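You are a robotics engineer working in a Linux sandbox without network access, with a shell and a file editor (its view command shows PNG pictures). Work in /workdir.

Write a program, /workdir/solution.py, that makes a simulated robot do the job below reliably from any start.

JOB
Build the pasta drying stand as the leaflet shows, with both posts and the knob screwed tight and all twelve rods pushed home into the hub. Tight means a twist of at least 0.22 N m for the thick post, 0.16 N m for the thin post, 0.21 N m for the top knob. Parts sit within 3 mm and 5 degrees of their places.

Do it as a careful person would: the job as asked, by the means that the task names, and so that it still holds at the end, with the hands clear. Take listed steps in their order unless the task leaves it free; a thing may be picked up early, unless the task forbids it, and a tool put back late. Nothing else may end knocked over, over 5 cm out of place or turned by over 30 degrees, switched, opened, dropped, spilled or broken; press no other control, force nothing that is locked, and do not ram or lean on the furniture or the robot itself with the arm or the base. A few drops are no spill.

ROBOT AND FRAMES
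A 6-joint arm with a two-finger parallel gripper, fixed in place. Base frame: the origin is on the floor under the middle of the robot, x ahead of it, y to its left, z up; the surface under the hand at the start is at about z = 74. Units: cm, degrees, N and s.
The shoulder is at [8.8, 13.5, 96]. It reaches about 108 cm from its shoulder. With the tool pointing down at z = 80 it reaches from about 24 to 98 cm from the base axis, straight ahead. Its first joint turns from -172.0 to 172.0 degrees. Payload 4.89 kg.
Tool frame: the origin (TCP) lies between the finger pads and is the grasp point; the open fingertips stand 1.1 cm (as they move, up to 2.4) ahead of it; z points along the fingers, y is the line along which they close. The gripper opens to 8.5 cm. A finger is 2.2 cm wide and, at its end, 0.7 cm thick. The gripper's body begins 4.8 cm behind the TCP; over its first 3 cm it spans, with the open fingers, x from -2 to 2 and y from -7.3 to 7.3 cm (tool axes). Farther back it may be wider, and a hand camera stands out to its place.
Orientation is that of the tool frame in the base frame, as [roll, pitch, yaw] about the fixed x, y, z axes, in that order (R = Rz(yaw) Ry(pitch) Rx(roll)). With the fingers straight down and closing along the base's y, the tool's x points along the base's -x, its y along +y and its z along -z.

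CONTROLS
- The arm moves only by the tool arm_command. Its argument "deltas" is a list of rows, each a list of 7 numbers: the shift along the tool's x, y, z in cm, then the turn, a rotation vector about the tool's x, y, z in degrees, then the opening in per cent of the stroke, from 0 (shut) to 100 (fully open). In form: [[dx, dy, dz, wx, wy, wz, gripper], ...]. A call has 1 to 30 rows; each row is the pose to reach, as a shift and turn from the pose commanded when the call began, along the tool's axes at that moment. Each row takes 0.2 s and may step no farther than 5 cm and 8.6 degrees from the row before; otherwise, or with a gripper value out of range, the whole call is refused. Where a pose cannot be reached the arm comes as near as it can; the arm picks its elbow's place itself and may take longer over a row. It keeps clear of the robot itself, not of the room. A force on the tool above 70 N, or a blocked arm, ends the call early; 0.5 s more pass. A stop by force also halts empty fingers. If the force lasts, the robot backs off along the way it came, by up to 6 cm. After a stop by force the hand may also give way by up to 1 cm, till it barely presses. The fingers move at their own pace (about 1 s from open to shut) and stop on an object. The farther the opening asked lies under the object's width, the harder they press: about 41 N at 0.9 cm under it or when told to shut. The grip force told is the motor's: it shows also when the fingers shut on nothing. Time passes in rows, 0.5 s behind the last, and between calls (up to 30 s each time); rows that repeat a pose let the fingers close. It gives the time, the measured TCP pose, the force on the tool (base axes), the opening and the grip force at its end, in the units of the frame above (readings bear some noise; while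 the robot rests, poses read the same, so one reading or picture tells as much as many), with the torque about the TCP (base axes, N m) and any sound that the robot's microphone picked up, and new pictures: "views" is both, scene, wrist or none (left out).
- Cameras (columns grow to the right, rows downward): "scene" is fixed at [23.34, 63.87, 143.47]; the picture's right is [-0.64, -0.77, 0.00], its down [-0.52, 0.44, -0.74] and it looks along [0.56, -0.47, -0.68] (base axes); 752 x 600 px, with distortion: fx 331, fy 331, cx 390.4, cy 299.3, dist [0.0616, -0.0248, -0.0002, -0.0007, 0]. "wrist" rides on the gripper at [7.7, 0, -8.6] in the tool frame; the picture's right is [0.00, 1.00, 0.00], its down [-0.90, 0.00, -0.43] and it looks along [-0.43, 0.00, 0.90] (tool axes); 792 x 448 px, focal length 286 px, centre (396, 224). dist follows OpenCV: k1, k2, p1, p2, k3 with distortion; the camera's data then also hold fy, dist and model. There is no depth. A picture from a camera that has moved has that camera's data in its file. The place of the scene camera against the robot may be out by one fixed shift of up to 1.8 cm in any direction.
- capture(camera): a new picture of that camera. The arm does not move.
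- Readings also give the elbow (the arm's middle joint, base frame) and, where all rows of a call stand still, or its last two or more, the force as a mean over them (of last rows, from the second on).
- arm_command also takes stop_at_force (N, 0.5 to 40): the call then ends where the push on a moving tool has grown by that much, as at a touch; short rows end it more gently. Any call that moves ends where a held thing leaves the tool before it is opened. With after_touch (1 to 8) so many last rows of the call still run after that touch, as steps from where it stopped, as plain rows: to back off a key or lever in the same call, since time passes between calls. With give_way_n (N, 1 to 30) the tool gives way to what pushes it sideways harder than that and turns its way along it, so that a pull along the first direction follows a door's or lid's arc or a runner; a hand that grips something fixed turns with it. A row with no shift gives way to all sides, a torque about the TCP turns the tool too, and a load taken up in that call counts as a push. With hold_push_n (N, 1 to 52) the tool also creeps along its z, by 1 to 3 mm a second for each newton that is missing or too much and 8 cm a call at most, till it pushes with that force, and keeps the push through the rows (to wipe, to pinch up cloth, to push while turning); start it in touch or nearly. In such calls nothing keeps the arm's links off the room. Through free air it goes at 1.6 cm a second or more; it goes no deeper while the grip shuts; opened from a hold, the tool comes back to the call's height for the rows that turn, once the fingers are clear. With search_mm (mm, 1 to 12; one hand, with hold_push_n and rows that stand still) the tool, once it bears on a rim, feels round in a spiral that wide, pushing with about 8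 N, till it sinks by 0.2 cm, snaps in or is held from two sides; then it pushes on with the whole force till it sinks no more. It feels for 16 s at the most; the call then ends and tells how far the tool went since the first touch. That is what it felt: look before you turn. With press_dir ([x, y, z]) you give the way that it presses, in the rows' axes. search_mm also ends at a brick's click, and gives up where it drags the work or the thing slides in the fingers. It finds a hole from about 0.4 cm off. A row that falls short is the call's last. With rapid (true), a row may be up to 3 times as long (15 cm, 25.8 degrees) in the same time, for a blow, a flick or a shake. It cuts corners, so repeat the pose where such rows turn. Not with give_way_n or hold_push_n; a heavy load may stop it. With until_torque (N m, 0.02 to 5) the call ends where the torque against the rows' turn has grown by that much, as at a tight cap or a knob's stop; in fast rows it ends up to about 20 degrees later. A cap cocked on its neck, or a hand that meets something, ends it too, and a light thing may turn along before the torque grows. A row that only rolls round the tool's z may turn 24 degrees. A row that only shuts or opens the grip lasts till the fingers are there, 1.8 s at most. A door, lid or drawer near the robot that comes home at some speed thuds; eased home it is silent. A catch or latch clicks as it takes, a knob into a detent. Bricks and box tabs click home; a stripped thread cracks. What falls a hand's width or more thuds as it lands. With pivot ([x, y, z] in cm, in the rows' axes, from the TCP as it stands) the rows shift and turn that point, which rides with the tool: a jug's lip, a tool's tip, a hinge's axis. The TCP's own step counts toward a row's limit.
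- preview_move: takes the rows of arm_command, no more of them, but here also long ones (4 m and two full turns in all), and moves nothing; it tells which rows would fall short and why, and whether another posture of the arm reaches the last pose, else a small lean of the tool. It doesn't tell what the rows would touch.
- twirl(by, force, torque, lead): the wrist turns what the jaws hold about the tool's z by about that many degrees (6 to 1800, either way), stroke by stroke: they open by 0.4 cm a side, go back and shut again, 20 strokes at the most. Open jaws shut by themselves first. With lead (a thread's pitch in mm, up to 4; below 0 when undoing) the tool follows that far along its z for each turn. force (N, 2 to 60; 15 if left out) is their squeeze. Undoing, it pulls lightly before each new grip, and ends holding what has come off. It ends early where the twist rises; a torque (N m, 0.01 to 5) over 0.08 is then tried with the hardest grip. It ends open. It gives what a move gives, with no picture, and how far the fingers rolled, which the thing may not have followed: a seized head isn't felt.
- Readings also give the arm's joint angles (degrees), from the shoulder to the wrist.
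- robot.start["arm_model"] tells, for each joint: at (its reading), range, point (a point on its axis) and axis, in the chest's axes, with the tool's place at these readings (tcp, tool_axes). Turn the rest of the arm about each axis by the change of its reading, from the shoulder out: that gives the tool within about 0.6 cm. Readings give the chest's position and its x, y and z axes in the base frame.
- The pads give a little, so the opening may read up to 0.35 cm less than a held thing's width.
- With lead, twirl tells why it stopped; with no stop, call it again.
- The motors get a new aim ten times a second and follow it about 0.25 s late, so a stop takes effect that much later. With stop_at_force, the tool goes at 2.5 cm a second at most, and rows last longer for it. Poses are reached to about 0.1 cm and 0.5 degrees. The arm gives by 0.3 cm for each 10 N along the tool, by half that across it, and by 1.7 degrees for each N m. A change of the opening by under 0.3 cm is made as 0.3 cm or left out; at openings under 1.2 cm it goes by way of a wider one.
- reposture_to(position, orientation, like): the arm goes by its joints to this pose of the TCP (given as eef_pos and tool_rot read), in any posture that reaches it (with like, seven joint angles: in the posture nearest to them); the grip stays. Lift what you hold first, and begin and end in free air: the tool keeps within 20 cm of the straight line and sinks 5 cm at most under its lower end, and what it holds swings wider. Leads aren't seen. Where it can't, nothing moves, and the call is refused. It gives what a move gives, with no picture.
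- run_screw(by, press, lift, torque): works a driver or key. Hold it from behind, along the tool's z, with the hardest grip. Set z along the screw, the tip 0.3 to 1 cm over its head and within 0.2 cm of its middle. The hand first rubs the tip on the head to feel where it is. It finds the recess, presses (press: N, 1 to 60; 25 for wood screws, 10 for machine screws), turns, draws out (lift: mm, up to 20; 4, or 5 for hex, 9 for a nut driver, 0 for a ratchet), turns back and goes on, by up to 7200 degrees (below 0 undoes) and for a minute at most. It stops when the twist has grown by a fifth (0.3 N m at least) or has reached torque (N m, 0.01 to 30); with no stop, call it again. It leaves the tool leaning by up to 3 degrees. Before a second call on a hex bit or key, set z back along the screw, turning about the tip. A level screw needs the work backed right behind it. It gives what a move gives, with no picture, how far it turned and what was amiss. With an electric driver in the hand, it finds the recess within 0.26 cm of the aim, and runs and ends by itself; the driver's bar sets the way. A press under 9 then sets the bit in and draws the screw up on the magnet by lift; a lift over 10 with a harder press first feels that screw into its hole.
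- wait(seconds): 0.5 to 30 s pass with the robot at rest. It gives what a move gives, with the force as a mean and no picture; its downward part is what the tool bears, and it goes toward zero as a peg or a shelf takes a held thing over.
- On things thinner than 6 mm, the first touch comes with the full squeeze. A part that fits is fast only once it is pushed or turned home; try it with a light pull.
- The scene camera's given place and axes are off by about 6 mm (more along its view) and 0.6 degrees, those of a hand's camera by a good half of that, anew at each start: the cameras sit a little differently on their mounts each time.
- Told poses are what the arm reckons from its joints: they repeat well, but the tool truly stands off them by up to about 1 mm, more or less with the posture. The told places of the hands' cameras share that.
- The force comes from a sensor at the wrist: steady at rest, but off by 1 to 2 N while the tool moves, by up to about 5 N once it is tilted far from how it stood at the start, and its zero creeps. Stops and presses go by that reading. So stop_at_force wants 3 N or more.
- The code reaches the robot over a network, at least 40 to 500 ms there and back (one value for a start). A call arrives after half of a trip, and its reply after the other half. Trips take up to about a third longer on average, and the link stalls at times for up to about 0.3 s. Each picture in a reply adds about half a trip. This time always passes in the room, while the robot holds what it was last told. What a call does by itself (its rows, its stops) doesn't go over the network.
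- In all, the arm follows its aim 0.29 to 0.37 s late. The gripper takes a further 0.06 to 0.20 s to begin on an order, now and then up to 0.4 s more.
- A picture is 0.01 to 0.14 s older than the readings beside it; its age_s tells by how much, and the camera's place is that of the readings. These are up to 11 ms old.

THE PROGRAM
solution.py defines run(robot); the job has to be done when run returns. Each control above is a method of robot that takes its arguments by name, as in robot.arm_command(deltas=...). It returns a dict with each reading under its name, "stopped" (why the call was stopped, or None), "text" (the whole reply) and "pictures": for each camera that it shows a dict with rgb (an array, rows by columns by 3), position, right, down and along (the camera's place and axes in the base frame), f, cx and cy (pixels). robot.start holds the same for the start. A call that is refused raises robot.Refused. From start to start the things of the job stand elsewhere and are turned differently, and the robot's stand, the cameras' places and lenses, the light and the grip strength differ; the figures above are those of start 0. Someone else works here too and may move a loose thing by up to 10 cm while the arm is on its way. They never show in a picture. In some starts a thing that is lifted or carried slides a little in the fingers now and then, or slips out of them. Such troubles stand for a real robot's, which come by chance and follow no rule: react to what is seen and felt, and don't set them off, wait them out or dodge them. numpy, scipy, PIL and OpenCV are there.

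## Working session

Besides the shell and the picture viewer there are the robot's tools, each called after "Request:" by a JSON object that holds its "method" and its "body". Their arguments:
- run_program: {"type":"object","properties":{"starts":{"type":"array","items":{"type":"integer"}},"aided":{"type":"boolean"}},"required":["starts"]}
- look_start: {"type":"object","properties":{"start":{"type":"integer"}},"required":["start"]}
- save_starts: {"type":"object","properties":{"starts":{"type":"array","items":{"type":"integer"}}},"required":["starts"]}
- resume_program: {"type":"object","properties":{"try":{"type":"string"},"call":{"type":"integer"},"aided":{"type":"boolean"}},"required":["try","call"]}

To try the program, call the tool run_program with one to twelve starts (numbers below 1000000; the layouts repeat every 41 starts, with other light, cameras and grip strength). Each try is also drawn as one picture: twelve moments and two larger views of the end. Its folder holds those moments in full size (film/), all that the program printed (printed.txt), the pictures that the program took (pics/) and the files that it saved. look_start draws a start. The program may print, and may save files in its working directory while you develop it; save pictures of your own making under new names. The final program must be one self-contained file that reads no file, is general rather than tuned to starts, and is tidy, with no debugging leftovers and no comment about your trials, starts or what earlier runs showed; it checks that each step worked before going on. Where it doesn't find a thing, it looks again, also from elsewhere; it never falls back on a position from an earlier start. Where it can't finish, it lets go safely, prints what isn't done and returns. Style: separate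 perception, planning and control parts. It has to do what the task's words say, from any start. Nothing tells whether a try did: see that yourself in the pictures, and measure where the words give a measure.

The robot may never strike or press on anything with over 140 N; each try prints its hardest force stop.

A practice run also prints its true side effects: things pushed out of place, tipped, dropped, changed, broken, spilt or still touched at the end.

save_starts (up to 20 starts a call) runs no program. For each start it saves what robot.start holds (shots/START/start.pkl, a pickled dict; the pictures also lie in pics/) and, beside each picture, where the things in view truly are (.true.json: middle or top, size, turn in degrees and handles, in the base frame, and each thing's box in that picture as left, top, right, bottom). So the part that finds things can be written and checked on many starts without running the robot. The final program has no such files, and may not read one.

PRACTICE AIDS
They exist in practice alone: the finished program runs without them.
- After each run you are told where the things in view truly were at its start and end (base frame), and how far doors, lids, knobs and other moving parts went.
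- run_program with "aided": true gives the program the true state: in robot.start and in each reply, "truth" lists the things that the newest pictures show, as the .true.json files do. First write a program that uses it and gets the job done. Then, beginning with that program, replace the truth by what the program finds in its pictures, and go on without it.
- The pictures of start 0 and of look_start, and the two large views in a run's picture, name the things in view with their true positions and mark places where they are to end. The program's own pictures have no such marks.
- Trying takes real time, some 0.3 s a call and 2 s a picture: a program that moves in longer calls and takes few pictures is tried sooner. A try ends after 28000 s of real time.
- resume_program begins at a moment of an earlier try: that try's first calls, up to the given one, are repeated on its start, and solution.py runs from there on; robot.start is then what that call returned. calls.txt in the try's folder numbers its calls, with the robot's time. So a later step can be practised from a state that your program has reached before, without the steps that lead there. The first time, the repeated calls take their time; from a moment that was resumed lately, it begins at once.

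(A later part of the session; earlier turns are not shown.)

Request:
{"method": "run_program", "body": {"starts": [46,48,50,51,53,55,59,64,65,67,68,114]}}

```text
start 46: the program ran to its end; ended at 1341 s after 536 calls; force stops 0; side effects: none; picture: runs/040_start46/film.png
truly, at the start (base frame, cm): marble foot middle [54.6, -35.4, 76.2], turned 77.0 degrees; flour dish middle [95.1, -23.3, 75.2], turned -143.0 degrees; rod hub middle [38.7, -73.7, 75.8], turned 86.0 degrees; brass collar middle [71.7, -20.9, 74.5], turned 81.0 degrees; drying rod middle [70.6, 1.4, 76.1], turned -29.0 degrees; drying rod middle [69.0, -1.5, 76.1], turned -29.0 degrees; drying rod middle [67.5, -4.3, 76.1], turned -29.0 degrees; drying rod middle [66.0, -7.1, 76.1], turned -29.0 degrees; drying rod middle [64.4, -9.9, 76.1], turned -29.0 degrees; drying rod middle [62.9, -12.7, 76.1], turned -29.0 degrees; drying rod middle [31.9, -39.0, 76.1], turned -27.0 degrees; drying rod middle [30.4, -41.8, 76.1], turned -27.0 degrees; drying rod middle [28.9, -44.6, 76.1], turned -27.0 degrees; drying rod middle [27.5, -47.5, 76.1], turned -27.0 degrees; drying rod middle [26.0, -50.3, 76.1], turned -27.0 degrees; drying rod middle [24.6, -53.2, 76.1], turned -27.0 degrees
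truly, at the end (base frame, cm): marble foot middle [54.6, -35.2, 76.2], turned 78.0 degrees; flour dish middle [54.6, -35.1, 77.4], turned 180.0 degrees; rod hub middle [54.5, -35.2, 95.9], turned 88.0 degrees; brass collar middle [54.5, -35.1, 98.2], turned 89.0 degrees; drying rod middle [59.8, -26.6, 95.1], turned -121.0 degrees; drying rod middle [54.8, -25.1, 95.1], turned -92.0 degrees; drying rod middle [45.9, -29.9, 95.0], turned -31.0 degrees; drying rod middle [45.6, -40.0, 95.1], turned 28.0 degrees; drying rod middle [54.3, -45.3, 95.0], turned 88.0 degrees; drying rod middle [59.3, -44.1, 95.0], turned 118.0 degrees; drying rod middle [63.2, -40.4, 95.1], turned -31.0 degrees; drying rod middle [64.7, -35.4, 95.1], turned -1.0 degrees; drying rod middle [63.4, -30.4, 95.1], turned 28.0 degrees; drying rod middle [49.2, -43.8, 95.1], turned 58.0 degrees; drying rod middle [44.4, -34.9, 95.0], turned -2.0 degrees; drying rod middle [49.8, -26.3, 95.0], turned -62.0 degrees
Trying again: the flour dish is not between the fingers.

start 48: the program ran to its end; ended at 1101 s after 480 calls; force stops 0; side effects: none; picture: runs/040_start48/film.png
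truly, at the start (base frame, cm): marble foot middle [52.9, -30.5, 76.2], turned 97.0 degrees; flour dish middle [95.6, -19.5, 75.2], turned 114.0 degrees; rod hub middle [53.1, -80.7, 75.8], turned 91.0 degrees; brass collar middle [71.0, -38.9, 74.5], turned -54.0 degrees; drying rod middle [84.2, -3.5, 76.1], turned -80.0 degrees; drying rod middle [81.1, -4.1, 76.1], turned -80.0 degrees; drying rod middle [77.9, -4.7, 76.1], turned -80.0 degrees; drying rod middle [74.8, -5.2, 76.1], turned -80.0 degrees; drying rod middle [71.6, -5.8, 76.1], turned -80.0 degrees; drying rod middle [68.5, -6.3, 76.1], turned -80.0 degrees; drying rod middle [33.3, -45.3, 76.1], turned -23.0 degrees; drying rod middle [32.1, -48.2, 76.1], turned -23.0 degrees; drying rod middle [30.8, -51.2, 76.1], turned -23.0 degrees; drying rod middle [29.6, -54.1, 76.1], turned -23.0 degrees; drying rod middle [28.3, -57.1, 76.1], turned -23.0 degrees; drying rod middle [27.1, -60.0, 76.1], turned -23.0 degrees
truly, at the end (base frame, cm): marble foot middle [52.8, -30.6, 76.2], turned 96.0 degrees; flour dish middle [52.8, -30.6, 77.4], turned 93.0 degrees; rod hub middle [52.8, -30.5, 95.9], turned 117.0 degrees; brass collar middle [52.9, -30.5, 98.2], turned -60.0 degrees; drying rod middle [61.8, -25.8, 95.1], turned -152.0 degrees; drying rod middle [53.3, -20.4, 95.0], turned -93.0 degrees; drying rod middle [44.3, -25.1, 95.0], turned -32.0 degrees; drying rod middle [42.7, -30.0, 95.0], turned -2.0 degrees; drying rod middle [47.4, -39.0, 95.0], turned -122.0 degrees; drying rod middle [62.9, -31.0, 95.1], turned 177.0 degrees; drying rod middle [61.3, -36.0, 95.1], turned -33.0 degrees; drying rod middle [57.5, -39.5, 95.1], turned 118.0 degrees; drying rod middle [52.4, -40.6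, 95.1], turned 88.0 degrees; drying rod middle [43.8, -35.2, 95.1], turned 28.0 degrees; drying rod middle [48.1, -21.6, 95.1], turned -62.0 degrees; drying rod middle [58.3, -22.0, 95.1], turned 57.0 degrees

start 50: the program ran to its end; ended at 1116 s after 470 calls; force stops 0; side effects: none; picture: runs/040_start50/film.png
truly, at the start (base frame, cm): marble foot middle [55.6, -34.0, 76.2], turned 143.0 degrees; flour dish middle [93.1, -18.7, 75.2], turned -120.0 degrees; rod hub middle [44.5, -71.5, 75.8], turned 88.0 degrees; brass collar middle [85.5, -7.9, 74.5], turned -161.0 degrees; drying rod middle [69.8, 0.8, 76.1], turned -38.0 degrees; drying rod middle [67.8, -1.8, 76.1], turned -38.0 degrees; drying rod middle [65.9, -4.3, 76.1], turned -38.0 degrees; drying rod middle [63.9, -6.8, 76.1], turned -38.0 degrees; drying rod middle [62.0, -9.4, 76.1], turned -38.0 degrees; drying rod middle [60.0, -11.9, 76.1], turned -38.0 degrees; drying rod middle [37.3, -41.5, 76.1], turned -33.0 degrees; drying rod middle [35.5, -44.1, 76.1], turned -33.0 degrees; drying rod middle [33.8, -46.8, 76.1], turned -33.0 degrees; drying rod middle [32.0, -49.5, 76.1], turned -33.0 degrees; drying rod middle [30.3, -52.2, 76.1], turned -33.0 degrees; drying rod middle [28.5, -54.8, 76.1], turned -33.0 degrees
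truly, at the end (base frame, cm): marble foot middle [55.6, -33.9, 76.2], turned 143.0 degrees; flour dish middle [55.7, -34.0, 77.4], turned -150.0 degrees; rod hub middle [55.5, -33.9, 95.9], turned 107.0 degrees; brass collar middle [55.6, -33.9, 98.2], turned 169.0 degrees; drying rod middle [57.9, -24.1, 95.1], turned -103.0 degrees; drying rod middle [52.7, -24.2, 95.1], turned -73.0 degrees; drying rod middle [45.7, -31.6, 95.1], turned -13.0 degrees; drying rod middle [48.6, -41.3, 95.1], turned 47.0 degrees; drying rod middle [53.2, -43.8, 95.1], turned 77.0 degrees; drying rod middle [58.4, -43.7, 95.1], turned 106.0 degrees; drying rod middle [63.0, -40.8, 95.1], turned 138.0 degrees; drying rod middle [65.4, -36.2, 95.1], turned 167.0 degrees; drying rod middle [65.3, -31.1, 95.1], turned -163.0 degrees; drying rod middle [62.4, -26.5, 95.1], turned -133.0 degrees; drying rod middle [45.8, -36.8, 95.1], turned 17.0 degrees; drying rod middle [48.2, -27.0, 95.1], turned -43.0 degrees

start 51: the program ran to its end; ended at 1088 s after 471 calls; force stops 0; side effects: none; picture: runs/040_start51/film.png
truly, at the start (base frame, cm): marble foot middle [66.6, -32.9, 76.2], turned -160.0 degrees; flour dish middle [102.3, -21.9, 75.2], turned -81.0 degrees; rod hub middle [53.6, -70.6, 75.8], turned 100.0 degrees; brass collar middle [77.9, -53.1, 74.5], turned 103.0 degrees; drying rod middle [86.1, 2.6, 76.1], turned -11.0 degrees; drying rod middle [85.5, -0.5, 76.1], turned -11.0 degrees; drying rod middle [84.9, -3.7, 76.1], turned -11.0 degrees; drying rod middle [84.3, -6.8, 76.1], turned -11.0 degrees; drying rod middle [83.6, -9.9, 76.1], turned -11.0 degrees; drying rod middle [83.0, -13.1, 76.1], turned -11.0 degrees; drying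 rod middle [47.6, -40.4, 76.1], turned -31.0 degrees; drying rod middle [45.9, -43.2, 76.1], turned -31.0 degrees; drying rod middle [44.3, -45.9, 76.1], turned -31.0 degrees; drying rod middle [42.6, -48.7, 76.1], turned -31.0 degrees; drying rod middle [41.0, -51.4, 76.1], turned -31.0 degrees; drying rod middle [39.3, -54.1, 76.1], turned -31.0 degrees
truly, at the end (base frame, cm): marble foot middle [66.6, -33.0, 76.2], turned -161.0 degrees; flour dish middle [66.6, -33.0, 77.4], turned -101.0 degrees; rod hub middle [66.6, -33.0, 95.9], turned 118.0 degrees; brass collar middle [66.6, -32.9, 98.2], turned 101.0 degrees; drying rod middle [72.0, -24.4, 95.1], turned -122.0 degrees; drying rod middle [67.1, -22.9, 95.1], turned -93.0 degrees; drying rod middle [61.9, -24.1, 95.1], turned -62.0 degrees; drying rod middle [56.5, -32.5, 95.1], turned -3.0 degrees; drying rod middle [61.2, -41.6, 95.1], turned 58.0 degrees; drying rod middle [76.7, -33.4, 95.1], turned 178.0 degrees; drying rod middle [75.2, -38.3, 95.1], turned 148.0 degrees; drying rod middle [71.3, -42.0, 95.1], turned 118.0 degrees; drying rod middle [66.2, -43.1, 95.0], turned 88.0 degrees; drying rod middle [75.5, -28.2, 95.1], turned -151.0 degrees; drying rod middle [57.7, -37.8, 95.1], turned 28.0 degrees; drying rod middle [58.0, -27.6, 95.1], turned -32.0 degrees

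start 53: the program ran to its end; ended at 1101 s after 477 calls; force stops 0; side effects: none; picture: runs/040_start53/film.png
truly, at the start (base frame, cm): marble foot middle [71.6, -35.4, 76.2], turned -147.0 degrees; flour dish middle [104.8, -20.8, 75.2], turned -54.0 degrees; rod hub middle [56.4, -76.8, 75.8], turned -19.0 degrees; brass collar middle [87.1, -21.7, 74.5], turned 127.0 degrees; drying rod middle [88.1, 2.1, 76.1], turned -37.0 degrees; drying rod middle [86.1, -0.4, 76.1], turned -37.0 degrees; drying rod middle [84.2, -3.0, 76.1], turned -37.0 degrees; drying rod middle [82.3, -5.6, 76.1], turned -37.0 degrees; drying rod middle [80.4, -8.1, 76.1], turned -37.0 degrees; drying rod middle [78.5, -10.7, 76.1], turned -37.0 degrees; drying rod middle [53.7, -44.5, 76.1], turned -79.0 degrees; drying rod middle [50.6, -45.2, 76.1], turned -79.0 degrees; drying rod middle [47.4, -45.8, 76.1], turned -79.0 degrees; drying rod middle [44.3, -46.4, 76.1], turned -79.0 degrees; drying rod middle [41.2, -47.1, 76.1], turned -79.0 degrees; drying rod middle [38.0, -47.7, 76.1], turned -79.0 degrees
truly, at the end (base frame, cm): marble foot middle [71.6, -35.3, 76.2], turned -149.0 degrees; flour dish middle [71.7, -35.3, 77.4], turned -75.0 degrees; rod hub middle [71.6, -35.4, 95.9], turned 6.0 degrees; brass collar middle [71.7, -35.3, 98.2], turned 115.0 degrees; drying rod middle [70.6, -25.3, 95.1], turned -84.0 degrees; drying rod middle [65.6, -27.2, 95.1], turned -54.0 degrees; drying rod middle [61.6, -36.4, 95.1], turned 6.0 degrees; drying rod middle [63.5, -41.4, 95.1], turned 37.0 degrees; drying rod middle [67.6, -44.6, 95.1], turned 66.0 degrees; drying rod middle [72.7, -45.4, 95.1], turned 96.0 degrees; drying rod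 middle [80.9, -39.4, 95.1], turned 156.0 degrees; drying rod middle [77.6, -43.6, 95.0], turned 126.0 degrees; drying rod middle [81.7, -34.3, 95.1], turned -174.0 degrees; drying rod middle [79.8, -29.4, 95.1], turned -144.0 degrees; drying rod middle [75.7, -26.1, 95.0], turned -114.0 degrees; drying rod middle [62.4, -31.3, 95.1], turned -24.0 degrees

start 55: the program ran to its end; ended at 1406 s after 579 calls; force stops 1, the hardest at 70 N; side effects: none; picture: runs/040_start55/film.png
truly, at the start (base frame, cm): marble foot middle [69.0, -24.5, 76.2], turned -36.0 degrees; flour dish middle [99.0, -15.0, 75.2], turned -147.0 degrees; rod hub middle [53.4, -65.9, 75.8], turned 155.0 degrees; brass collar middle [63.8, -5.9, 74.5], turned -61.0 degrees; drying rod middle [86.0, 17.5, 76.1], turned -54.0 degrees; drying rod middle [83.4, 15.7, 76.1], turned -54.0 degrees; drying rod middle [80.8, 13.8, 76.1], turned -54.0 degrees; drying rod middle [78.2, 11.9, 76.1], turned -54.0 degrees; drying rod middle [75.6, 10.0, 76.1], turned -54.0 degrees; drying rod middle [73.0, 8.1, 76.1], turned -54.0 degrees; drying rod middle [45.4, -21.8, 76.1], turned -52.0 degrees; drying rod middle [42.9, -23.8, 76.1], turned -52.0 degrees; drying rod middle [40.4, -25.8, 76.1], turned -52.0 degrees; drying rod middle [37.9, -27.7, 76.1], turned -52.0 degrees; drying rod middle [35.3, -29.7, 76.1], turned -52.0 degrees; drying rod middle [32.8, -31.7, 76.1], turned -52.0 degrees
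truly, at the end (base frame, cm): marble foot middle [69.0, -24.5, 76.2], turned -36.0 degrees; flour dish middle [69.0, -24.5, 77.4], turned -163.0 degrees; rod hub middle [69.1, -24.5, 95.9], turned 175.0 degrees; brass collar middle [69.1, -24.5, 98.2], turned -82.0 degrees; drying rod middle [78.2, -2.4, 74.5], turned -96.0 degrees; drying rod middle [70.0, -14.4, 95.1], turned -95.0 degrees; drying rod middle [64.8, -15.3, 95.1], turned -65.0 degrees; drying rod middle [60.8, -18.7, 95.1], turned -35.0 degrees; drying rod middle [59.9, -28.8, 95.1], turned 25.0 degrees; drying rod middle [63.3, -32.8, 95.1], turned 55.0 degrees; drying rod middle [77.3, -30.4, 95.1], turned 144.0 degrees; drying rod middle [73.4, -33.7, 95.1], turned 115.0 degrees; drying rod middle [79.2, -25.3, 95.1], turned 175.0 degrees; drying rod middle [68.2, -34.6, 95.1], turned 85.0 degrees; drying rod middle [78.3, -20.2, 95.1], turned -155.0 degrees; drying rod middle [59.0, -23.6, 95.1], turned -5.0 degrees
Trying again: a move was stopped: stopped in row 5: the held thing left the tool; the commanded pose is now the measured one.
Trying again: a move was stopped: stopped in row 13: the held thing left the tool; the commanded pose is now the measured one.
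Trying again: the drying rod is not in the hand.
Trying again: the drying rod is not in the hand.
Trying again: the drying rod is not in the hand.
Trying again: the drying rod is not in the hand.
Trying again: the drying rod is not in the hand.
Not finished, as a step failed again and again: 1 rods not home.

start 59: the program ran to its end; ended at 1143 s after 467 calls; force stops 0; side effects: none; picture: runs/040_start59/film.png
truly, at the start (base frame, cm): marble foot middle [65.9, -38.8, 76.2], turned -27.0 degrees; flour dish middle [91.0, -20.6, 75.2], turned -138.0 degrees; rod hub middle [53.3, -75.2, 75.8], turned 131.0 degrees; brass collar middle [72.2, -22.0, 74.5], turned -46.0 degrees; drying rod middle [80.3, 1.1, 76.1], turned -40.0 degrees; drying rod middle [78.2, -1.3, 76.1], turned -40.0 degrees; drying rod middle [76.1, -3.8, 76.1], turned -40.0 degrees; drying rod middle [74.1, -6.2, 76.1], turned -40.0 degrees; drying rod middle [72.0, -8.7, 76.1], turned -40.0 degrees; drying rod middle [70.0, -11.1, 76.1], turned -40.0 degrees; drying rod middle [40.4, -37.0, 76.1], turned -54.0 degrees; drying rod middle [37.9, -38.9, 76.1], turned -54.0 degrees; drying rod middle [35.3, -40.8, 76.1], turned -54.0 degrees; drying rod middle [32.7, -42.7, 76.1], turned -54.0 degrees; drying rod middle [30.1, -44.5, 76.1], turned -54.0 degrees; drying rod middle [27.5, -46.4, 76.1], turned -54.0 degrees
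truly, at the end (base frame, cm): marble foot middle [65.9, -38.8, 76.2], turned -28.0 degrees; flour dish middle [65.9, -38.9, 77.4], turned -159.0 degrees; rod hub middle [65.9, -38.9, 95.9], turned 152.0 degrees; brass collar middle [65.9, -38.8, 98.2], turned -54.0 degrees; drying rod middle [70.8, -30.0, 95.1], turned -119.0 degrees; drying rod middle [65.6, -28.8, 95.1], turned -88.0 degrees; drying rod middle [57.0, -34.2, 95.1], turned -28.0 degrees; drying rod middle [57.3, -44.2, 95.1], turned 32.0 degrees; drying rod middle [61.2, -47.8, 95.1], turned 62.0 degrees; drying rod middle [66.2, -49.0, 95.1], turned 92.0 degrees; drying rod middle [71.3, -47.5, 95.0], turned 122.0 degrees; drying rod middle [74.8, -43.6, 95.1], turned 152.0 degrees; drying rod middle [76.0, -38.5, 95.0], turned -178.0 degrees; drying rod middle [74.5, -33.5, 95.1], turned -148.0 degrees; drying rod middle [55.8, -39.2, 95.1], turned 2.0 degrees; drying rod middle [60.6, -30.3, 95.0], turned -58.0 degrees

start 64: the program ran to its end; ended at 1031 s after 483 calls; force stops 0; side effects: none; picture: runs/040_start64/film.png
truly, at the start (base frame, cm): marble foot middle [64.7, -21.7, 76.2], turned 174.0 degrees; flour dish middle [93.4, -15.0, 75.2], turned 45.0 degrees; rod hub middle [20.8, -55.4, 75.8], turned 155.0 degrees; brass collar middle [102.2, -5.0, 74.5], turned 177.0 degrees; drying rod middle [83.6, 9.0, 76.1], turned -31.0 degrees; drying rod middle [81.9, 6.2, 76.1], turned -31.0 degrees; drying rod middle [80.3, 3.5, 76.1], turned -31.0 degrees; drying rod middle [78.6, 0.7, 76.1], turned -31.0 degrees; drying rod middle [77.0, -2.0, 76.1], turned -31.0 degrees; drying rod middle [75.4, -4.7, 76.1], turned -31.0 degrees; drying rod middle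 [46.5, -40.6, 76.1], turned -21.0 degrees; drying rod middle [45.4, -43.6, 76.1], turned -21.0 degrees; drying rod middle [44.2, -46.5, 76.1], turned -21.0 degrees; drying rod middle [43.1, -49.5, 76.1], turned -21.0 degrees; drying rod middle [42.0, -52.5, 76.1], turned -21.0 degrees; drying rod middle [40.8, -55.5, 76.1], turned -21.0 degrees
truly, at the end (base frame, cm): marble foot middle [64.7, -21.6, 76.2], turned 174.0 degrees; flour dish middle [64.8, -21.6, 77.4], turned 33.0 degrees; rod hub middle [64.8, -21.7, 95.9], turned -151.0 degrees; brass collar middle [64.7, -21.6, 98.2], turned 150.0 degrees; drying rod middle [59.9, -12.8, 95.1], turned -61.0 degrees; drying rod middle [54.6, -21.5, 95.1], turned -1.0 degrees; drying rod middle [59.5, -30.3, 95.1], turned 59.0 degrees; drying rod middle [64.5, -31.8, 95.1], turned 89.0 degrees; drying rod middle [69.6, -30.5, 95.1], turned -61.0 degrees; drying rod middle [73.5, -26.8, 95.1], turned 150.0 degrees; drying rod middle [74.9, -21.8, 95.1], turned 179.0 degrees; drying rod middle [73.6, -16.8, 95.1], turned -151.0 degrees; drying rod middle [55.9, -26.5, 95.1], turned 29.0 degrees; drying rod middle [56.1, -16.4, 95.0], turned -31.0 degrees; drying rod middle [70.0, -13.0, 95.1], turned -121.0 degrees; drying rod middle [65.0, -11.5, 95.1], turned -91.0 degrees

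start 65: the program ran to its end; ended at 1026 s after 486 calls; force stops 0; side effects: none; picture: runs/040_start65/film.png
truly, at the start (base frame, cm): marble foot middle [67.6, -30.5, 76.2], turned 54.0 degrees; flour dish middle [89.1, -17.9, 75.2], turned -152.0 degrees; rod hub middle [55.2, -72.4, 75.8], turned -65.0 degrees; brass collar middle [50.5, -18.5, 74.5], turned 104.0 degrees; drying rod middle [72.9, 3.8, 76.1], turned -44.0 degrees; drying rod middle [70.7, 1.4, 76.1], turned -44.0 degrees; drying rod middle [68.5, -0.9, 76.1], turned -44.0 degrees; drying rod middle [66.3, -3.2, 76.1], turned -44.0 degrees; drying rod middle [64.0, -5.5, 76.1], turned -44.0 degrees; drying rod middle [61.8, -7.8, 76.1], turned -44.0 degrees; drying rod middle [40.0, -40.5, 76.1], turned -46.0 degrees; drying rod middle [37.7, -42.7, 76.1], turned -46.0 degrees; drying rod middle [35.4, -44.9, 76.1], turned -46.0 degrees; drying rod middle [33.1, -47.1, 76.1], turned -46.0 degrees; drying rod middle [30.8, -49.4, 76.1], turned -46.0 degrees; drying rod middle [28.5, -51.6, 76.1], turned -46.0 degrees
truly, at the end (base frame, cm): marble foot middle [67.6, -30.5, 76.2], turned 54.0 degrees; flour dish middle [67.6, -30.5, 77.4], turned -167.0 degrees; rod hub middle [67.6, -30.6, 95.9], turned -40.0 degrees; brass collar middle [67.6, -30.5, 98.2], turned 104.0 degrees; drying rod middle [69.4, -20.6, 95.1], turned -100.0 degrees; drying rod middle [61.0, -38.3, 95.1], turned 50.0 degrees; drying rod middle [65.8, -40.5, 95.1], turned 80.0 degrees; drying rod middle [71.0, -40.1, 95.1], turned 110.0 degrees; drying rod middle [77.6, -32.3, 95.1], turned 170.0 degrees; drying rod middle [75.3, -37.1, 95.1], turned 139.0 degrees; drying rod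 middle [77.1, -27.1, 95.1], turned -160.0 degrees; drying rod middle [74.1, -22.9, 95.1], turned -130.0 degrees; drying rod middle [64.2, -21.0, 95.1], turned -71.0 degrees; drying rod middle [59.9, -24.0, 95.1], turned -41.0 degrees; drying rod middle [57.6, -28.7, 95.1], turned -11.0 degrees; drying rod middle [58.1, -34.0, 95.1], turned 19.0 degrees
Trying again: a move was stopped: stopped in row 5: the held thing left the tool; the commanded pose is now the measured one.

start 67: the program ran to its end; ended at 1118 s after 518 calls; force stops 0; side effects: none; picture: runs/040_start67/film.png
truly, at the start (base frame, cm): marble foot middle [69.0, -29.9, 76.2], turned -55.0 degrees; flour dish middle [99.9, -8.8, 75.2], turned -57.0 degrees; rod hub middle [71.2, -58.0, 75.8], turned 126.0 degrees; brass collar middle [61.4, -13.3, 74.5], turned -157.0 degrees; drying rod middle [89.1, 6.8, 76.1], turned -52.0 degrees; drying rod middle [86.6, 4.8, 76.1], turned -52.0 degrees; drying rod middle [84.0, 2.9, 76.1], turned -52.0 degrees; drying rod middle [81.5, 0.9, 76.1], turned -52.0 degrees; drying rod middle [79.0, -1.1, 76.1], turned -52.0 degrees; drying rod middle [76.5, -3.1, 76.1], turned -52.0 degrees; drying rod middle [45.1, -35.3, 76.1], turned -51.0 degrees; drying rod middle [42.6, -37.3, 76.1], turned -51.0 degrees; drying rod middle [40.1, -39.3, 76.1], turned -51.0 degrees; drying rod middle [37.6, -41.3, 76.1], turned -51.0 degrees; drying rod middle [35.1, -43.3, 76.1], turned -51.0 degrees; drying rod middle [32.6, -45.3, 76.1], turned -51.0 degrees
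truly, at the end (base frame, cm): marble foot middle [69.0, -29.9, 76.2], turned -55.0 degrees; flour dish middle [69.0, -30.0, 77.4], turned -81.0 degrees; rod hub middle [69.0, -29.9, 95.9], turned 141.0 degrees; brass collar middle [69.0, -29.9, 98.2], turned -167.0 degrees; drying rod middle [70.6, -19.9, 95.1], turned -99.0 degrees; drying rod middle [61.2, -23.5, 95.1], turned -39.0 degrees; drying rod middle [59.6, -33.5, 95.1], turned 20.0 degrees; drying rod middle [62.6, -37.8, 95.1], turned 51.0 degrees; drying rod middle [78.5, -26.3, 95.1], turned -159.0 degrees; drying rod middle [79.0, -31.5, 95.1], turned 171.0 degrees; drying rod middle [76.8, -36.4, 95.1], turned 140.0 degrees; drying rod middle [72.6, -39.4, 95.1], turned 111.0 degrees; drying rod middle [67.4, -39.9, 95.0], turned 81.0 degrees; drying rod middle [75.5, -22.2, 95.1], turned -130.0 degrees; drying rod middle [59.0, -28.3, 95.1], turned -9.0 degrees; drying rod middle [65.5, -20.5, 95.1], turned -69.0 degrees
Trying again: the thick post is not between the fingers.
Trying again: the drying rod is not between the fingers.
Trying again: the drying rod is not between the fingers.

start 68: the program ran to its end; ended at 1106 s after 516 calls; force stops 0; side effects: none; picture: runs/040_start68/film.png
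truly, at the start (base frame, cm): marble foot middle [45.5, -30.0, 76.2], turned -11.0 degrees; flour dish middle [94.3, -21.7, 75.2], turned 108.0 degrees; rod hub middle [34.8, -68.9, 75.8], turned 9.0 degrees; brass collar middle [61.7, -51.1, 74.5], turned 0.0 degrees; drying rod middle [76.2, 0.7, 76.1], turned -63.0 degrees; drying rod middle [73.4, -0.8, 76.1], turned -63.0 degrees; drying rod middle [70.5, -2.2, 76.1], turned -63.0 degrees; drying rod middle [67.7, -3.7, 76.1], turned -63.0 degrees; drying rod middle [64.8, -5.1, 76.1], turned -63.0 degrees; drying rod middle [62.0, -6.6, 76.1], turned -63.0 degrees; drying rod middle [28.0, -37.9, 76.1], turned -37.0 degrees; drying rod middle [26.1, -40.5, 76.1], turned -37.0 degrees; drying rod middle [24.2, -43.1, 76.1], turned -37.0 degrees; drying rod middle [22.2, -45.6, 76.1], turned -37.0 degrees; drying rod middle [20.3, -48.2, 76.1], turned -37.0 degrees; drying rod middle [18.4, -50.8, 76.1], turned -37.0 degrees
truly, at the end (base frame, cm): marble foot middle [45.5, -30.0, 76.2], turned -11.0 degrees; flour dish middle [45.4, -30.0, 77.4], turned 70.0 degrees; rod hub middle [45.5, -30.0, 95.9], turned 28.0 degrees; brass collar middle [45.5, -30.0, 98.2], turned 3.0 degrees; drying rod middle [51.0, -21.5, 95.1], turned -123.0 degrees; drying rod middle [45.9, -19.9, 95.1], turned -93.0 degrees; drying rod middle [40.8, -21.1, 95.1], turned -62.0 degrees; drying rod middle [37.0, -24.6, 95.1], turned -33.0 degrees; drying rod middle [36.6, -34.7, 95.1], turned 28.0 degrees; drying rod middle [40.1, -38.6, 95.1], turned 57.0 degrees; drying rod middle [54.1, -35.4, 95.1], turned -32.0 degrees; drying rod middle [50.1, -39.0, 95.1], turned 117.0 degrees; drying rod middle [55.6, -30.5, 95.1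], turned -3.0 degrees; drying rod middle [45.1, -40.1, 95.1], turned 88.0 degrees; drying rod middle [54.4, -25.3, 95.1], turned 28.0 degrees; drying rod middle [35.4, -29.6, 95.1], turned -3.0 degrees
Trying again: a move was stopped: stopped in row 4: the held thing left the tool; the commanded pose is now the measured one.
Trying again: a move was stopped: stopped in row 3: the held thing left the tool; the commanded pose is now the measured one.

start 114: the program ran to its end; ended at 1179 s after 474 calls; force stops 0; side effects: none; picture: runs/040_start114/film.png
truly, at the start (base frame, cm): marble foot middle [84.3, -36.7, 76.2], turned -115.0 degrees; flour dish middle [104.9, -23.5, 75.2], turned 39.0 degrees; rod hub middle [75.1, -56.2, 75.8], turned 47.0 degrees; brass collar middle [74.7, -4.3, 74.5], turned 114.0 degrees; drying rod middle [96.1, 1.9, 76.1], turned -38.0 degrees; drying rod middle [94.1, -0.6, 76.1], turned -38.0 degrees; drying rod middle [92.1, -3.1, 76.1], turned -38.0 degrees; drying rod middle [90.1, -5.6, 76.1], turned -38.0 degrees; drying rod middle [88.1, -8.1, 76.1], turned -38.0 degrees; drying rod middle [86.1, -10.6, 76.1], turned -38.0 degrees; drying rod middle [59.7, -43.7, 76.1], turned -40.0 degrees; drying rod middle [57.6, -46.1, 76.1], turned -40.0 degrees; drying rod middle [55.5, -48.5, 76.1], turned -40.0 degrees; drying rod middle [53.4, -51.0, 76.1], turned -40.0 degrees; drying rod middle [51.4, -53.4, 76.1], turned -40.0 degrees; drying rod middle [49.3, -55.8, 76.1], turned -40.0 degrees
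truly, at the end (base frame, cm): marble foot middle [84.3, -36.7, 76.2], turned -115.0 degrees; flour dish middle [84.2, -36.6, 77.4], turned 24.0 degrees; rod hub middle [84.4, -36.7, 95.9], turned 51.0 degrees; brass collar middle [84.3, -36.6, 98.2], turned 84.0 degrees; drying rod middle [86.0, -26.7, 95.1], turned -99.0 degrees; drying rod middle [76.5, -30.3, 95.1], turned -39.0 degrees; drying rod middle [74.9, -40.4, 95.1], turned 21.0 degrees; drying rod middle [78.0, -44.6, 95.1], turned 51.0 degrees; drying rod middle [93.9, -33.2, 95.1], turned -160.0 degrees; drying rod middle [94.4, -38.2, 95.1], turned 171.0 degrees; drying rod middle [92.3, -43.0, 95.1], turned -39.0 degrees; drying rod middle [88.0, -46.1, 95.1], turned 111.0 degrees; drying rod middle [82.8, -46.7, 95.1], turned 81.0 degrees; drying rod middle [90.7, -28.8, 95.1], turned -129.0 degrees; drying rod middle [74.4, -35.2, 95.1], turned -9.0 degrees; drying rod middle [80.8, -27.2, 95.0], turned -69.0 degrees
```

```bash
cd /workdir; python3 dev/summ.py runs/040_* | cut -c1-250; grep -n -E '^(!!|>> (seek|recover))' runs/040_start55/log.txt | head -40
```

```text
040_start114 t1179 push 13/14 short -0.20..0.09 ex -0.52..-0.00 minsup 0.96 b15:y0.8 b23:y-0.2 b23:y0.7 b-23:y-0.4 b-22:y-0.1 b45F:y0.3 tw 0.39 0.24 0.41 slid
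      >> press_in drying rod
040_start46 t1340 push 12/12 short -0.10..0.01 ex -0.21..-0.08 minsup 0.90 tw 0.06 0.04 0.42 0.28 0.53 slid
      >> seek flour dish 
      !! put_on the flour dish is not between the fingers
      >> shift thick post 
040_start48 t1101 push 12/12 short -0.16..0.04 ex -0.17..0.01 minsup 0.93 tw 0.65 0.29 0.31 slid
040_start50 t1115 push 12/12 short -0.09..0.13 ex -0.18..-0.07 minsup 0.83 b-23:y0.9 tw 0.31 0.30 0.33 slid
040_start51 t1088 push 12/12 short -0.11..0.14 ex -0.15..-0.02 minsup 0.88 b0:y1.1 b-22:y0.7 tw 0.43 0.25 0.40 slid
040_start53 t1101 push 12/12 short -0.10..0.05 ex -0.20..0.14 minsup 0.95 tw 0.02 0.37 0.28 0.27 slid
040_start55 t1406 push 11/11 short -0.11..0.08 ex -0.01..-0.01 minsup 0.00 tw 0.49 0.30 0.31 slid
       c20 t87 go/travel 14 [82.5,-24.62,82.84] e [ stopped in row 5: the held thing left the tool;  
      !! put_on a move was stopped: stopped in row 5: the held thi
      >> seek flour dish 
      >> shift thick post 
       c384 t1211 go/travel 16 [78.15,-8.91,95.68]  stopped in row 13: the held thing left the tool; 
      !! insert_rod a move was stopped: stopped in row 13: the hel
      >> seek drying rod 
      >> seek drying rod 
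      >> seek drying rod 
      >> seek drying rod 
      >> seek drying rod 
040_start59 t1143 push 12/12 short -0.15..-0.01 ex -0.16..-0.03 minsup 0.86 tw 0.43 0.32 0.29 slid
040_start64 t1031 push 12/12 short -0.11..0.16 ex -0.18..0.07 minsup 0.96 b-23:y0.8 tw 0.34 0.28 0.30 slid
040_start65 t1026 push 12/12 short -0.18..0.05 ex -0.19..0.02 minsup 0.96 b22:y-0.6 tw 0.41 0.29 0.30 slid
       c252 t658 go/travel 30 [45.88,-27.38,83.29]  stopped in row 5: the held thing left the tool;  
      !! insert_rod a move was stopped: stopped in row 5: the held
      >> seek drying rod 
040_start67 t1118 push 12/12 short -0.16..0.15 ex -0.16..0.04 minsup 0.78 b8:y-1.4 b23:y-1.2 tw 0.34 0.30 0.32 slid 0.4
      >> seek thick post 
      !! put_on the thick post is not between the fingers
      >> seek drying rod 
      >> seek drying rod 
040_start68 t1106 push 12/12 short -0.14..0.06 ex -0.21..-0.08 minsup 0.96 b7:y-0.8 tw 0.30 0.22 0.31 slid 0.3
       c133 t345 go/travel 18 [37.55,-60.36,89.47]  stopped in row 4: the held thing left the tool;  
      !! put_on a move was stopped: stopped in row 4: the held thi
      >> seek rod hub 
       c158 t408 pick/travel 3 [61.68,-51.18,79.5]  stopped in row 3: the held thing left the tool;  
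      !! put_on a move was stopped: stopped in row 3: the held thi
      >> seek brass collar 
54:!! put_on a move was stopped: stopped in row 5: the held thing left the tool; the commanded pose is now the measured one
55:>> recover
58:>> seek flour dish 
846:!! insert_rod a move was stopped: stopped in row 13: the held thing left the tool; the commanded pose is now the measured one
847:>> recover
860:>> seek drying rod 
885:!! take the drying rod is not in the hand
886:>> recover
889:>> seek drying rod 
915:!! take the drying rod is not in the hand
916:>> recover
919:>> seek drying rod 
945:!! take the drying rod is not in the hand
946:>> recover
949:>> seek drying rod 
975:!! take the drying rod is not in the hand
976:>> recover
979:>> seek drying rod 
1005:!! take the drying rod is not in the hand
```

```bash
cd /workdir; sed -n 830,925p runs/040_start55/log.txt | cut -c1-260; grep -n -i -E 'force|70' runs/040_start55/log.txt | grep -i stopp | cut -c1-260; grep -n -i 'force' runs/040_start55/calls.txt | grep -v stop_at | head
```

```text
  fit fit_loose drying rod [86.56,16.61,76.1] d [-0.04,0.02,0.] ang 0.0 sup 0.87
  loose resight drying rod [85.94,17.47,76.1] d [0.05,-0.1,0.] ang 0.0 sup 0.96 agr 0.78
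 c380 t1197 take/travel 2 [86.57,16.53,84.58] e [-0.08,0.03,0.09] er [-0.1,-0.2,0.1] q7 56 F [0.4,-1.,0.1] Tz 0.02 w 2.25 0.1  
 c381 t1202 take/feel 18 [86.63,16.52,77.51] e [-0.02,0.02,0.02] er [-0.2,0.3,0.1] q7 56 F [0.4,-1.1,-0.2] Tz 0.02 w 2.25 0.0  
 look 105
  fit fit_loose drying rod [85.95,17.47,76.1] d [0.01,-0.,0.] ang 0.1 sup 0.91
  fit fit_loose drying rod [85.95,17.47,76.1] d [0.72,-0.97,0.] ang 0.1 sup 0.91
  fit fit_loose drying rod [86.64,16.52,76.1] d [-0.01,0.02,0.] ang 0.1 sup 0.78
  loose take drying rod [85.95,17.47,76.1] d [0.01,-0.,0.] ang 0.1 sup 0.91 agr 0.95
 c382 t1205 take/grip 2 [86.63,16.53,77.52] e [-0.02,0.03,0.03] er [-0.2,0.3,0.1] q7 56 F [0.2,-1.,-0.3] Tz 0.02 w 0.96 35.9  
 look 106
  fit take drying rod [85.95,17.46,76.1] d [-0.01,-0.,0.] ang 0.0 sup 0.82
  fit fit_held drying rod [85.95,17.46,76.13] d [0.,-0.,0.03] ang 1.0 sup 0.81
 c383 t1207 pick/travel 3 [86.63,16.52,80.46] e [-0.02,0.02,-0.03] er [-0.2,0.3,0.1] q7 56 F [0.1,-1.3,-0.4] Tz -0.01 w 0.96 36.1  
>> insert_rod
 c384 t1211 go/travel 16 [78.15,-8.91,95.68] e [0.,0.,0.] er [0.,0.,0.] q7 91 F [0.3,-0.8,-0.3] Tz 0.01 w 0.0 25.9 stopped in row 13: the held thing left the tool; 
!! insert_rod a move was stopped: stopped in row 13: the held thing left the tool; the commanded pose is now the measured one
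>> recover
 c385 t1213 let_go/grip 2 [78.15,-8.91,95.7] e [0.,0.,0.02] er [0.,-0.1,-0.] q7 91 F [0.6,-0.6,0.1] Tz 0.01 w 2.19 0.0  
 c386 t1215 draw_back/travel 4 [78.11,-8.89,100.71] e [-0.02,0.06,0.03] er [0.,-0.1,-0.] q7 91 F [0.5,-1.2,-0.3] Tz 0.01 w 2.19 0.0  
>> inspect drying rod
 c387 t1219 go/travel 15 [72.81,-15.83,104.52] e [-0.03,-0.01,-0.01] er [-0.,-0.1,-0.] q7 -12 F [0.4,-0.4,0.1] Tz 0.01 w 2.19 0.2  
 c388 t1221 go/grip 2 [72.81,-15.81,104.51] e [-0.02,0.01,-0.01] er [-0.,0.,-0.] q7 -12 F [0.1,-0.6,0.2] Tz 0.03 w 8.49 0.2  
 look 107
 c389 t1224 go/travel 7 [73.05,-17.2,104.58] e [0.04,-0.02,0.05] er [0.1,-0.2,0.1] q7 -57 F [1.,-0.3,-0.5] Tz 0.04 w 8.49 0.1  
 look 108
  fit fit_mounted drying rod [74.81,-16.29,95.32] d [0.,-0.01,0.02] ang 0.1 sup 0.00
  fit fit_mounted drying rod [75.26,-15.63,95.3] d [-0.,0.,0.] ang 0.0 sup 0.00
  fit fit_mounted drying rod [75.78,-14.97,95.35] d [0.06,0.,0.05] ang 0.5 sup 0.00
  rodend az 55 ex -0.01 yaw -0.1 droop 0.1 sup 0.00
>> seek drying rod 
 c390 t1228 go/travel 7 [74.4,-8.46,101.49] e [-0.08,-0.,-0.01] er [0.2,0.1,0.1] q7 -11 F [0.4,-1.5,0.1] Tz 0.0 w 8.49 0.0  
 look 109
 c391 t1232 go/travel 12 [77.13,-12.43,101.47] e [0.06,0.02,-0.03] er [-0.1,0.,-0.] q7 -94 F [0.2,-1.4,0.2] Tz 0.0 w 8.49 0.0  
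 look 110
 c392 t1238 go/travel 23 [78.,-5.22,101.49] e [0.04,-0.01,-0.01] er [-0.2,-0.1,0.1] q7 72 F [-0.3,-1.5,0.1] Tz 0.02 w 8.49 0.0  
 look 111
>> take drying rod 
 c393 t1242 go/travel 5 [82.55,-4.02,85.55] e [-0.08,0.05,-0.07] er [-0.1,-0.1,0.1] q7 83 F [0.6,-1.1,0.1] Tz 0.0 w 2.25 0.1  
 look 112
  fit fit_loose drying rod [79.78,-2.53,74.5] d [0.01,0.09,-0.] ang 0.0 sup 0.98
  fit fit_loose drying rod [79.81,-2.22,74.5] d [-0.06,-0.8,0.] ang 0.0 sup 0.91
  fit fit_loose drying rod [79.66,-3.93,74.5] d [-0.,-0.12,0.] ang 0.0 sup 0.85
  loose resight drying rod [79.78,-2.53,74.5] d [0.01,0.09,-0.] ang 0.0 sup 0.98 agr 0.94
 c394 t1244 take/travel 2 [82.08,-3.91,83.69] e [-0.05,0.03,0.] er [-0.2,-0.1,0.1] q7 83 F [0.4,-0.9,0.4] Tz -0.01 w 2.25 0.1  
 c395 t1248 take/feel 16 [80.29,-3.8,76.94] e [-0.04,-0.02,0.01] er [0.5,0.2,0.1] q7 83 F [0.4,-1.2,0.4] Tz -0.02 w 2.25 0.2  
 look 113
  fit fit_loose drying rod [79.77,-2.52,74.5] d [-0.02,0.,0.] ang 0.0 sup 0.91
  fit fit_loose drying rod [79.78,-2.39,74.5] d [-0.11,-1.06,0.] ang 0.0 sup 0.88
  fit fit_loose drying rod [79.65,-3.89,74.5] d [-0.03,-0.17,0.] ang 0.0 sup 0.79
  loose take drying rod [79.77,-2.52,74.5] d [-0.02,0.,0.] ang 0.0 sup 0.91 agr 0.91
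 c396 t1251 take/grip 2 [80.39,-3.83,77.26] e [0.06,-0.05,0.33] er [0.4,0.1,0.1] q7 83 F [1.6,-0.8,6.8] Tz -0.01 w 0.0 26.1  
 look 114
  fit take drying rod [79.59,-2.52,74.5] d [-0.18,-0.,0.] ang 0.2 sup 0.95
  fit fit_held drying rod [79.59,-2.53,74.5] d [0.,-0.,-0.] ang 1.0 sup 0.98
!! take the drying rod is not in the hand
>> recover
 c397 t1254 let_go/grip 2 [80.41,-3.83,77.29] e [0.08,-0.05,0.36] er [0.4,0.2,0.1] q7 83 F [0.6,-0.7,0.2] Tz 0.0 w 2.19 0.0  
 c398 t1256 draw_back/travel 4 [81.58,-3.92,81.74] e [-0.04,-0.03,-0.02] er [0.4,0.2,0.1] q7 83 F [0.4,-0.2,-0.5] Tz -0.01 w 2.19 0.1  
>> seek drying rod 
 c399 t1260 go/travel 14 [76.68,-3.72,101.48] e [-0.01,-0.08,-0.02] er [-0.1,0.,-0.1] q7 -11 F [0.1,-1.4,-0.3] Tz 0.01 w 2.19 0.1  
 c400 t1262 go/grip 2 [76.68,-3.71,101.47] e [-0.01,-0.04,-0.02] er [-0.1,0.,-0.1] q7 -11 F [0.2,-1.2,0.] Tz 0.0 w 8.49 0.1  
 look 115
 c401 t1266 go/travel 12 [79.62,-7.44,101.49] e [0.06,-0.,-0.01] er [-0.2,0.,-0.] q7 -93 F [0.3,-0.6,0.] Tz 0.02 w 8.49 0.0  
 look 116
 c402 t1272 go/travel 23 [79.94,-0.11,101.51] e [0.,0.05,0.01] er [-0.,-0.1,-0.3] q7 72 F [-0.3,-1.4,-0.2] Tz 0.01 w 8.49 0.1  
 look 117
>> take drying rod 
 c403 t1277 go/travel 5 [81.69,-3.93,85.58] e [-0.05,-0.01,-0.04] er [0.1,0.,0.] q7 83 F [0.8,-0.3,0.5] Tz 0.02 w 2.19 0.1  
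 look 118
  fit fit_loose drying rod [78.85,-2.57,74.5] d [-0.03,-0.11,0.] ang 0.0 sup 0.96
  fit fit_loose drying rod [78.91,-1.97,74.5] d [-0.08,-0.71,0.] ang 0.0 sup 0.90
  fit fit_loose drying rod [78.8,-3.11,74.5] d [0.03,0.54,0.] ang 0.0 sup 0.89
  loose resight drying rod [78.85,-2.57,74.5] d [-0.03,-0.11,0.] ang 0.0 sup 0.96 agr 0.78
 c404 t1279 take/travel 2 [81.2,-3.99,83.71] e [0.,-0.,0.02] er [0.1,0.,0.] q7 83 F [1.,-0.3,0.3] Tz 0.02 w 2.19 0.0  
 c405 t1284 take/feel 18 [79.46,-3.81,76.94] e [0.07,0.01,0.01] er [0.1,0.,0.] q7 83 F [0.2,-0.8,0.1] Tz -0.01 w 2.19 0.1  
 look 119
  fit fit_loose drying rod [78.87,-2.44,74.5] d [0.01,0.13,0.] ang 0.0 sup 0.89
  fit fit_loose drying rod [78.88,-2.28,74.5] d [-0.08,-0.91,0.] ang 0.0 sup 0.86
  fit fit_loose drying rod [78.72,-4.08,74.5] d [-0.03,-0.32,0.] ang 0.0 sup 0.73
  loose take drying rod [78.87,-2.44,74.5] d [0.01,0.13,0.] ang 0.0 sup 0.89 agr 0.84
 c406 t1286 take/grip 2 [79.56,-3.84,77.29] e [0.17,-0.02,0.36] er [-0.1,0.,0.] q7 83 F [1.3,-1.2,6.9] Tz -0.04 w 0.0 26.1  
 look 120
  fit take drying rod [78.86,-2.46,74.5] d [-0.,-0.02,0.] ang 0.0 sup 0.96
  fit fit_held drying rod [78.88,-2.47,74.56] d [0.01,-0.01,0.05] ang 1.1 sup 0.98
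!! take the drying rod is not in the hand
>> recover
 c407 t1289 let_go/grip 2 [79.57,-3.84,77.31] e [0.18,-0.02,0.38] er [-0.,0.,0.] q7 83 F [0.7,-1.,-0.3] Tz -0.03 w 2.19 0.0  
 c408 t1291 draw_back/travel 4 [80.71,-3.94,81.76] e [0.03,-0.,0.] er [-0.,0.,0.] q7 83 F [0.2,-0.9,0.] Tz -0.02 w 2.19 0.0  
>> seek drying rod 
 c409 t1296 go/travel 17 [75.85,-3.63,101.48] e [-0.02,0.02,-0.02] er [-0.1,0.,-0.1] q7 -11 F [0.8,-1.,0.1] Tz 0.0 w 2.19 0.0  
 c410 t1298 go/grip 2 [75.85,-3.62,101.47] e [-0.01,0.02,-0.02] er [-0.1,-0.,0.] q7 -11 F [0.8,-1.,-0.2] Tz 0.0 w 8.49 0.0  
 look 121
 c411 t1302 go/travel 12 [78.7,-7.49,101.52] e [-0.03,-0.04,0.02] er [-0.,-0.2,-0.1] q7 -94 F [0.5,-0.3,-0.2] Tz 0.01 w 8.49 0.1  
 look 122
 c412 t1308 go/travel 23 [79.09,-0.15,101.53] e [-0.02,0.02,0.03] er [-0.2,-0.3,0.1] q7 72 F [0.8,-0.8,0.2] Tz 0.0 w 8.49 0.1  
90: c35 t134 put_on/feel 13 [70.14,-17.22,79.76] e [0.,0.,0.] er [0.,0.,0.] q7 -13 F [0.,-0.4,0.5] Tz 0.0 w 0.57 34.0 stopped in row 11: the force on the tool changed 
124: c47 t188 set_down/feel 15 [29.86,-53.18,77.03] e [0.,0.,0.] er [0.,0.,0.] q7 101 F [0.6,0.2,0.6] Tz 0.01 w 3.57 35.8 stopped in row 15: the force on the tool changed 
153: c57 t221 put_on/feel 6 [68.16,-24.74,85.62] e [0.,0.,0.] er [0.,0.,0.] q7 -47 F [0.6,0.6,0.9] Tz -0.05 w 3.57 35.6 stopped in row 6: the force on the tool changed  
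155: c59 t227 put_on/feel 5 [68.19,-24.71,84.44] e [0.,0.,0.] er [0.,0.,0.] q7 -46 F [0.4,0.9,0.7] Tz -0.09 w 3.57 35.9 stopped in row 4: the force on the tool changed  
230: c110 t357 put_on/feel 10 [68.98,-24.55,96.26] e [0.,0.,0.] er [0.,0.,0.] q7 8 F [-0.5,2.8,0.7] Tz 0.0 w 2.76 35.8 stopped in row 7: the force on the tool changed  
300: c156 t483 put_on/feel 23 [69.08,-24.55,98.94] e [0.,0.,0.] er [0.,0.,0.] q7 -3 F [0.6,-0.5,0.3] Tz 0.03 w 3.87 32.6 stopped in row 21: the force on the tool changed 
336: c170 t522 put_on/feel 13 [68.97,-24.48,100.2] e [0.,0.,0.] er [0.,0.,0.] q7 -3 F [0.3,-0.4,0.8] Tz 0.03 w 2.79 35.7 stopped in row 11: the force on the tool changed 
372: c184 t559 put_on/feel 7 [68.82,-24.42,102.55] e [0.,0.,0.] er [0.,0.,0.] q7 8 F [0.2,-0.2,0.8] Tz 0.03 w 3.24 35.5 stopped in row 4: the force on the tool changed  
466: c243 t734 ease/feel 30 [76.59,-29.25,96.59] e [0.,0.,0.] er [0.,0.,0.] q7 -170 F [1.7,-0.9,-0.1] Tz -0.05 w 0.96 35.4 stopped in row 27: the force on the tool changed 
537: c270 t834 ease/feel 30 [77.98,-25.3,96.69] e [0.,0.,0.] er [0.,0.,0.] q7 156 F [2.,-1.3,-0.6] Tz 0.03 w 0.96 36.0 stopped in row 26: the force on the tool changed 
574: c283 t882 ease/feel 30 [68.29,-33.35,96.88] e [0.,0.,0.] er [0.,0.,0.] q7 -124 F [1.3,-2.7,0.] Tz -0.03 w 0.96 36.0 stopped in row 29: the force on the tool changed 
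609: c296 t929 ease/feel 30 [64.01,-31.76,96.83] e [0.,0.,0.] er [0.,0.,0.] q7 -95 F [-0.2,-2.3,-0.2] Tz 0.0 w 0.96 35.9 stopped in row 30: the force on the tool changed 
677: c320 t1014 ease/feel 29 [61.01,-28.23,96.7] e [0.,0.,0.] er [0.,0.,0.] q7 -65 F [-0.1,-2.4,-0.2] Tz -0.04 w 0.96 35.2 stopped in row 29: the force on the tool changed 
749: c348 t1101 ease/feel 28 [61.8,-19.46,96.73] e [0.,0.,0.] er [0.,0.,0.] q7 2 F [-0.7,-0.6,-0.1] Tz -0.01 w 0.96 35.8 stopped in row 26: the force on the tool changed 
784: c361 t1143 ease/feel 30 [65.27,-16.5,96.8] e [0.,0.,0.] er [0.,0.,0.] q7 36 F [0.4,1.,-0.1] Tz 0.03 w 0.96 35.8 stopped in row 30: the force on the tool changed 
819: c374 t1185 ease/feel 30 [69.89,-15.71,96.7] e [0.,0.,0.] er [0.,0.,0.] q7 70 F [0.6,0.7,-0.8] Tz 0.0 w 0.96 35.6 stopped in row 30: the force on the tool changed 
941: c416 t1322 take/grip 2 [78.96,-3.66,77.23] e [0.,0.,0.] er [0.,0.,0.] q7 83 F [1.,0.4,6.3] Tz 0.02 w 0.0 27.4 stopped in row 2: the force on the tool passed i ['stops so far: 1, the hardest at 70 N']
971: c426 t1357 take/grip 2 [78.95,-3.75,77.27] e [0.,0.,0.] er [0.,0.,0.] q7 83 F [0.7,-0.1,1.6] Tz -0.01 w 0.0 29.4 stopped in row 2: the held thing left the tool;  ['stops so far: 1, the hardest at 70 N']
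```

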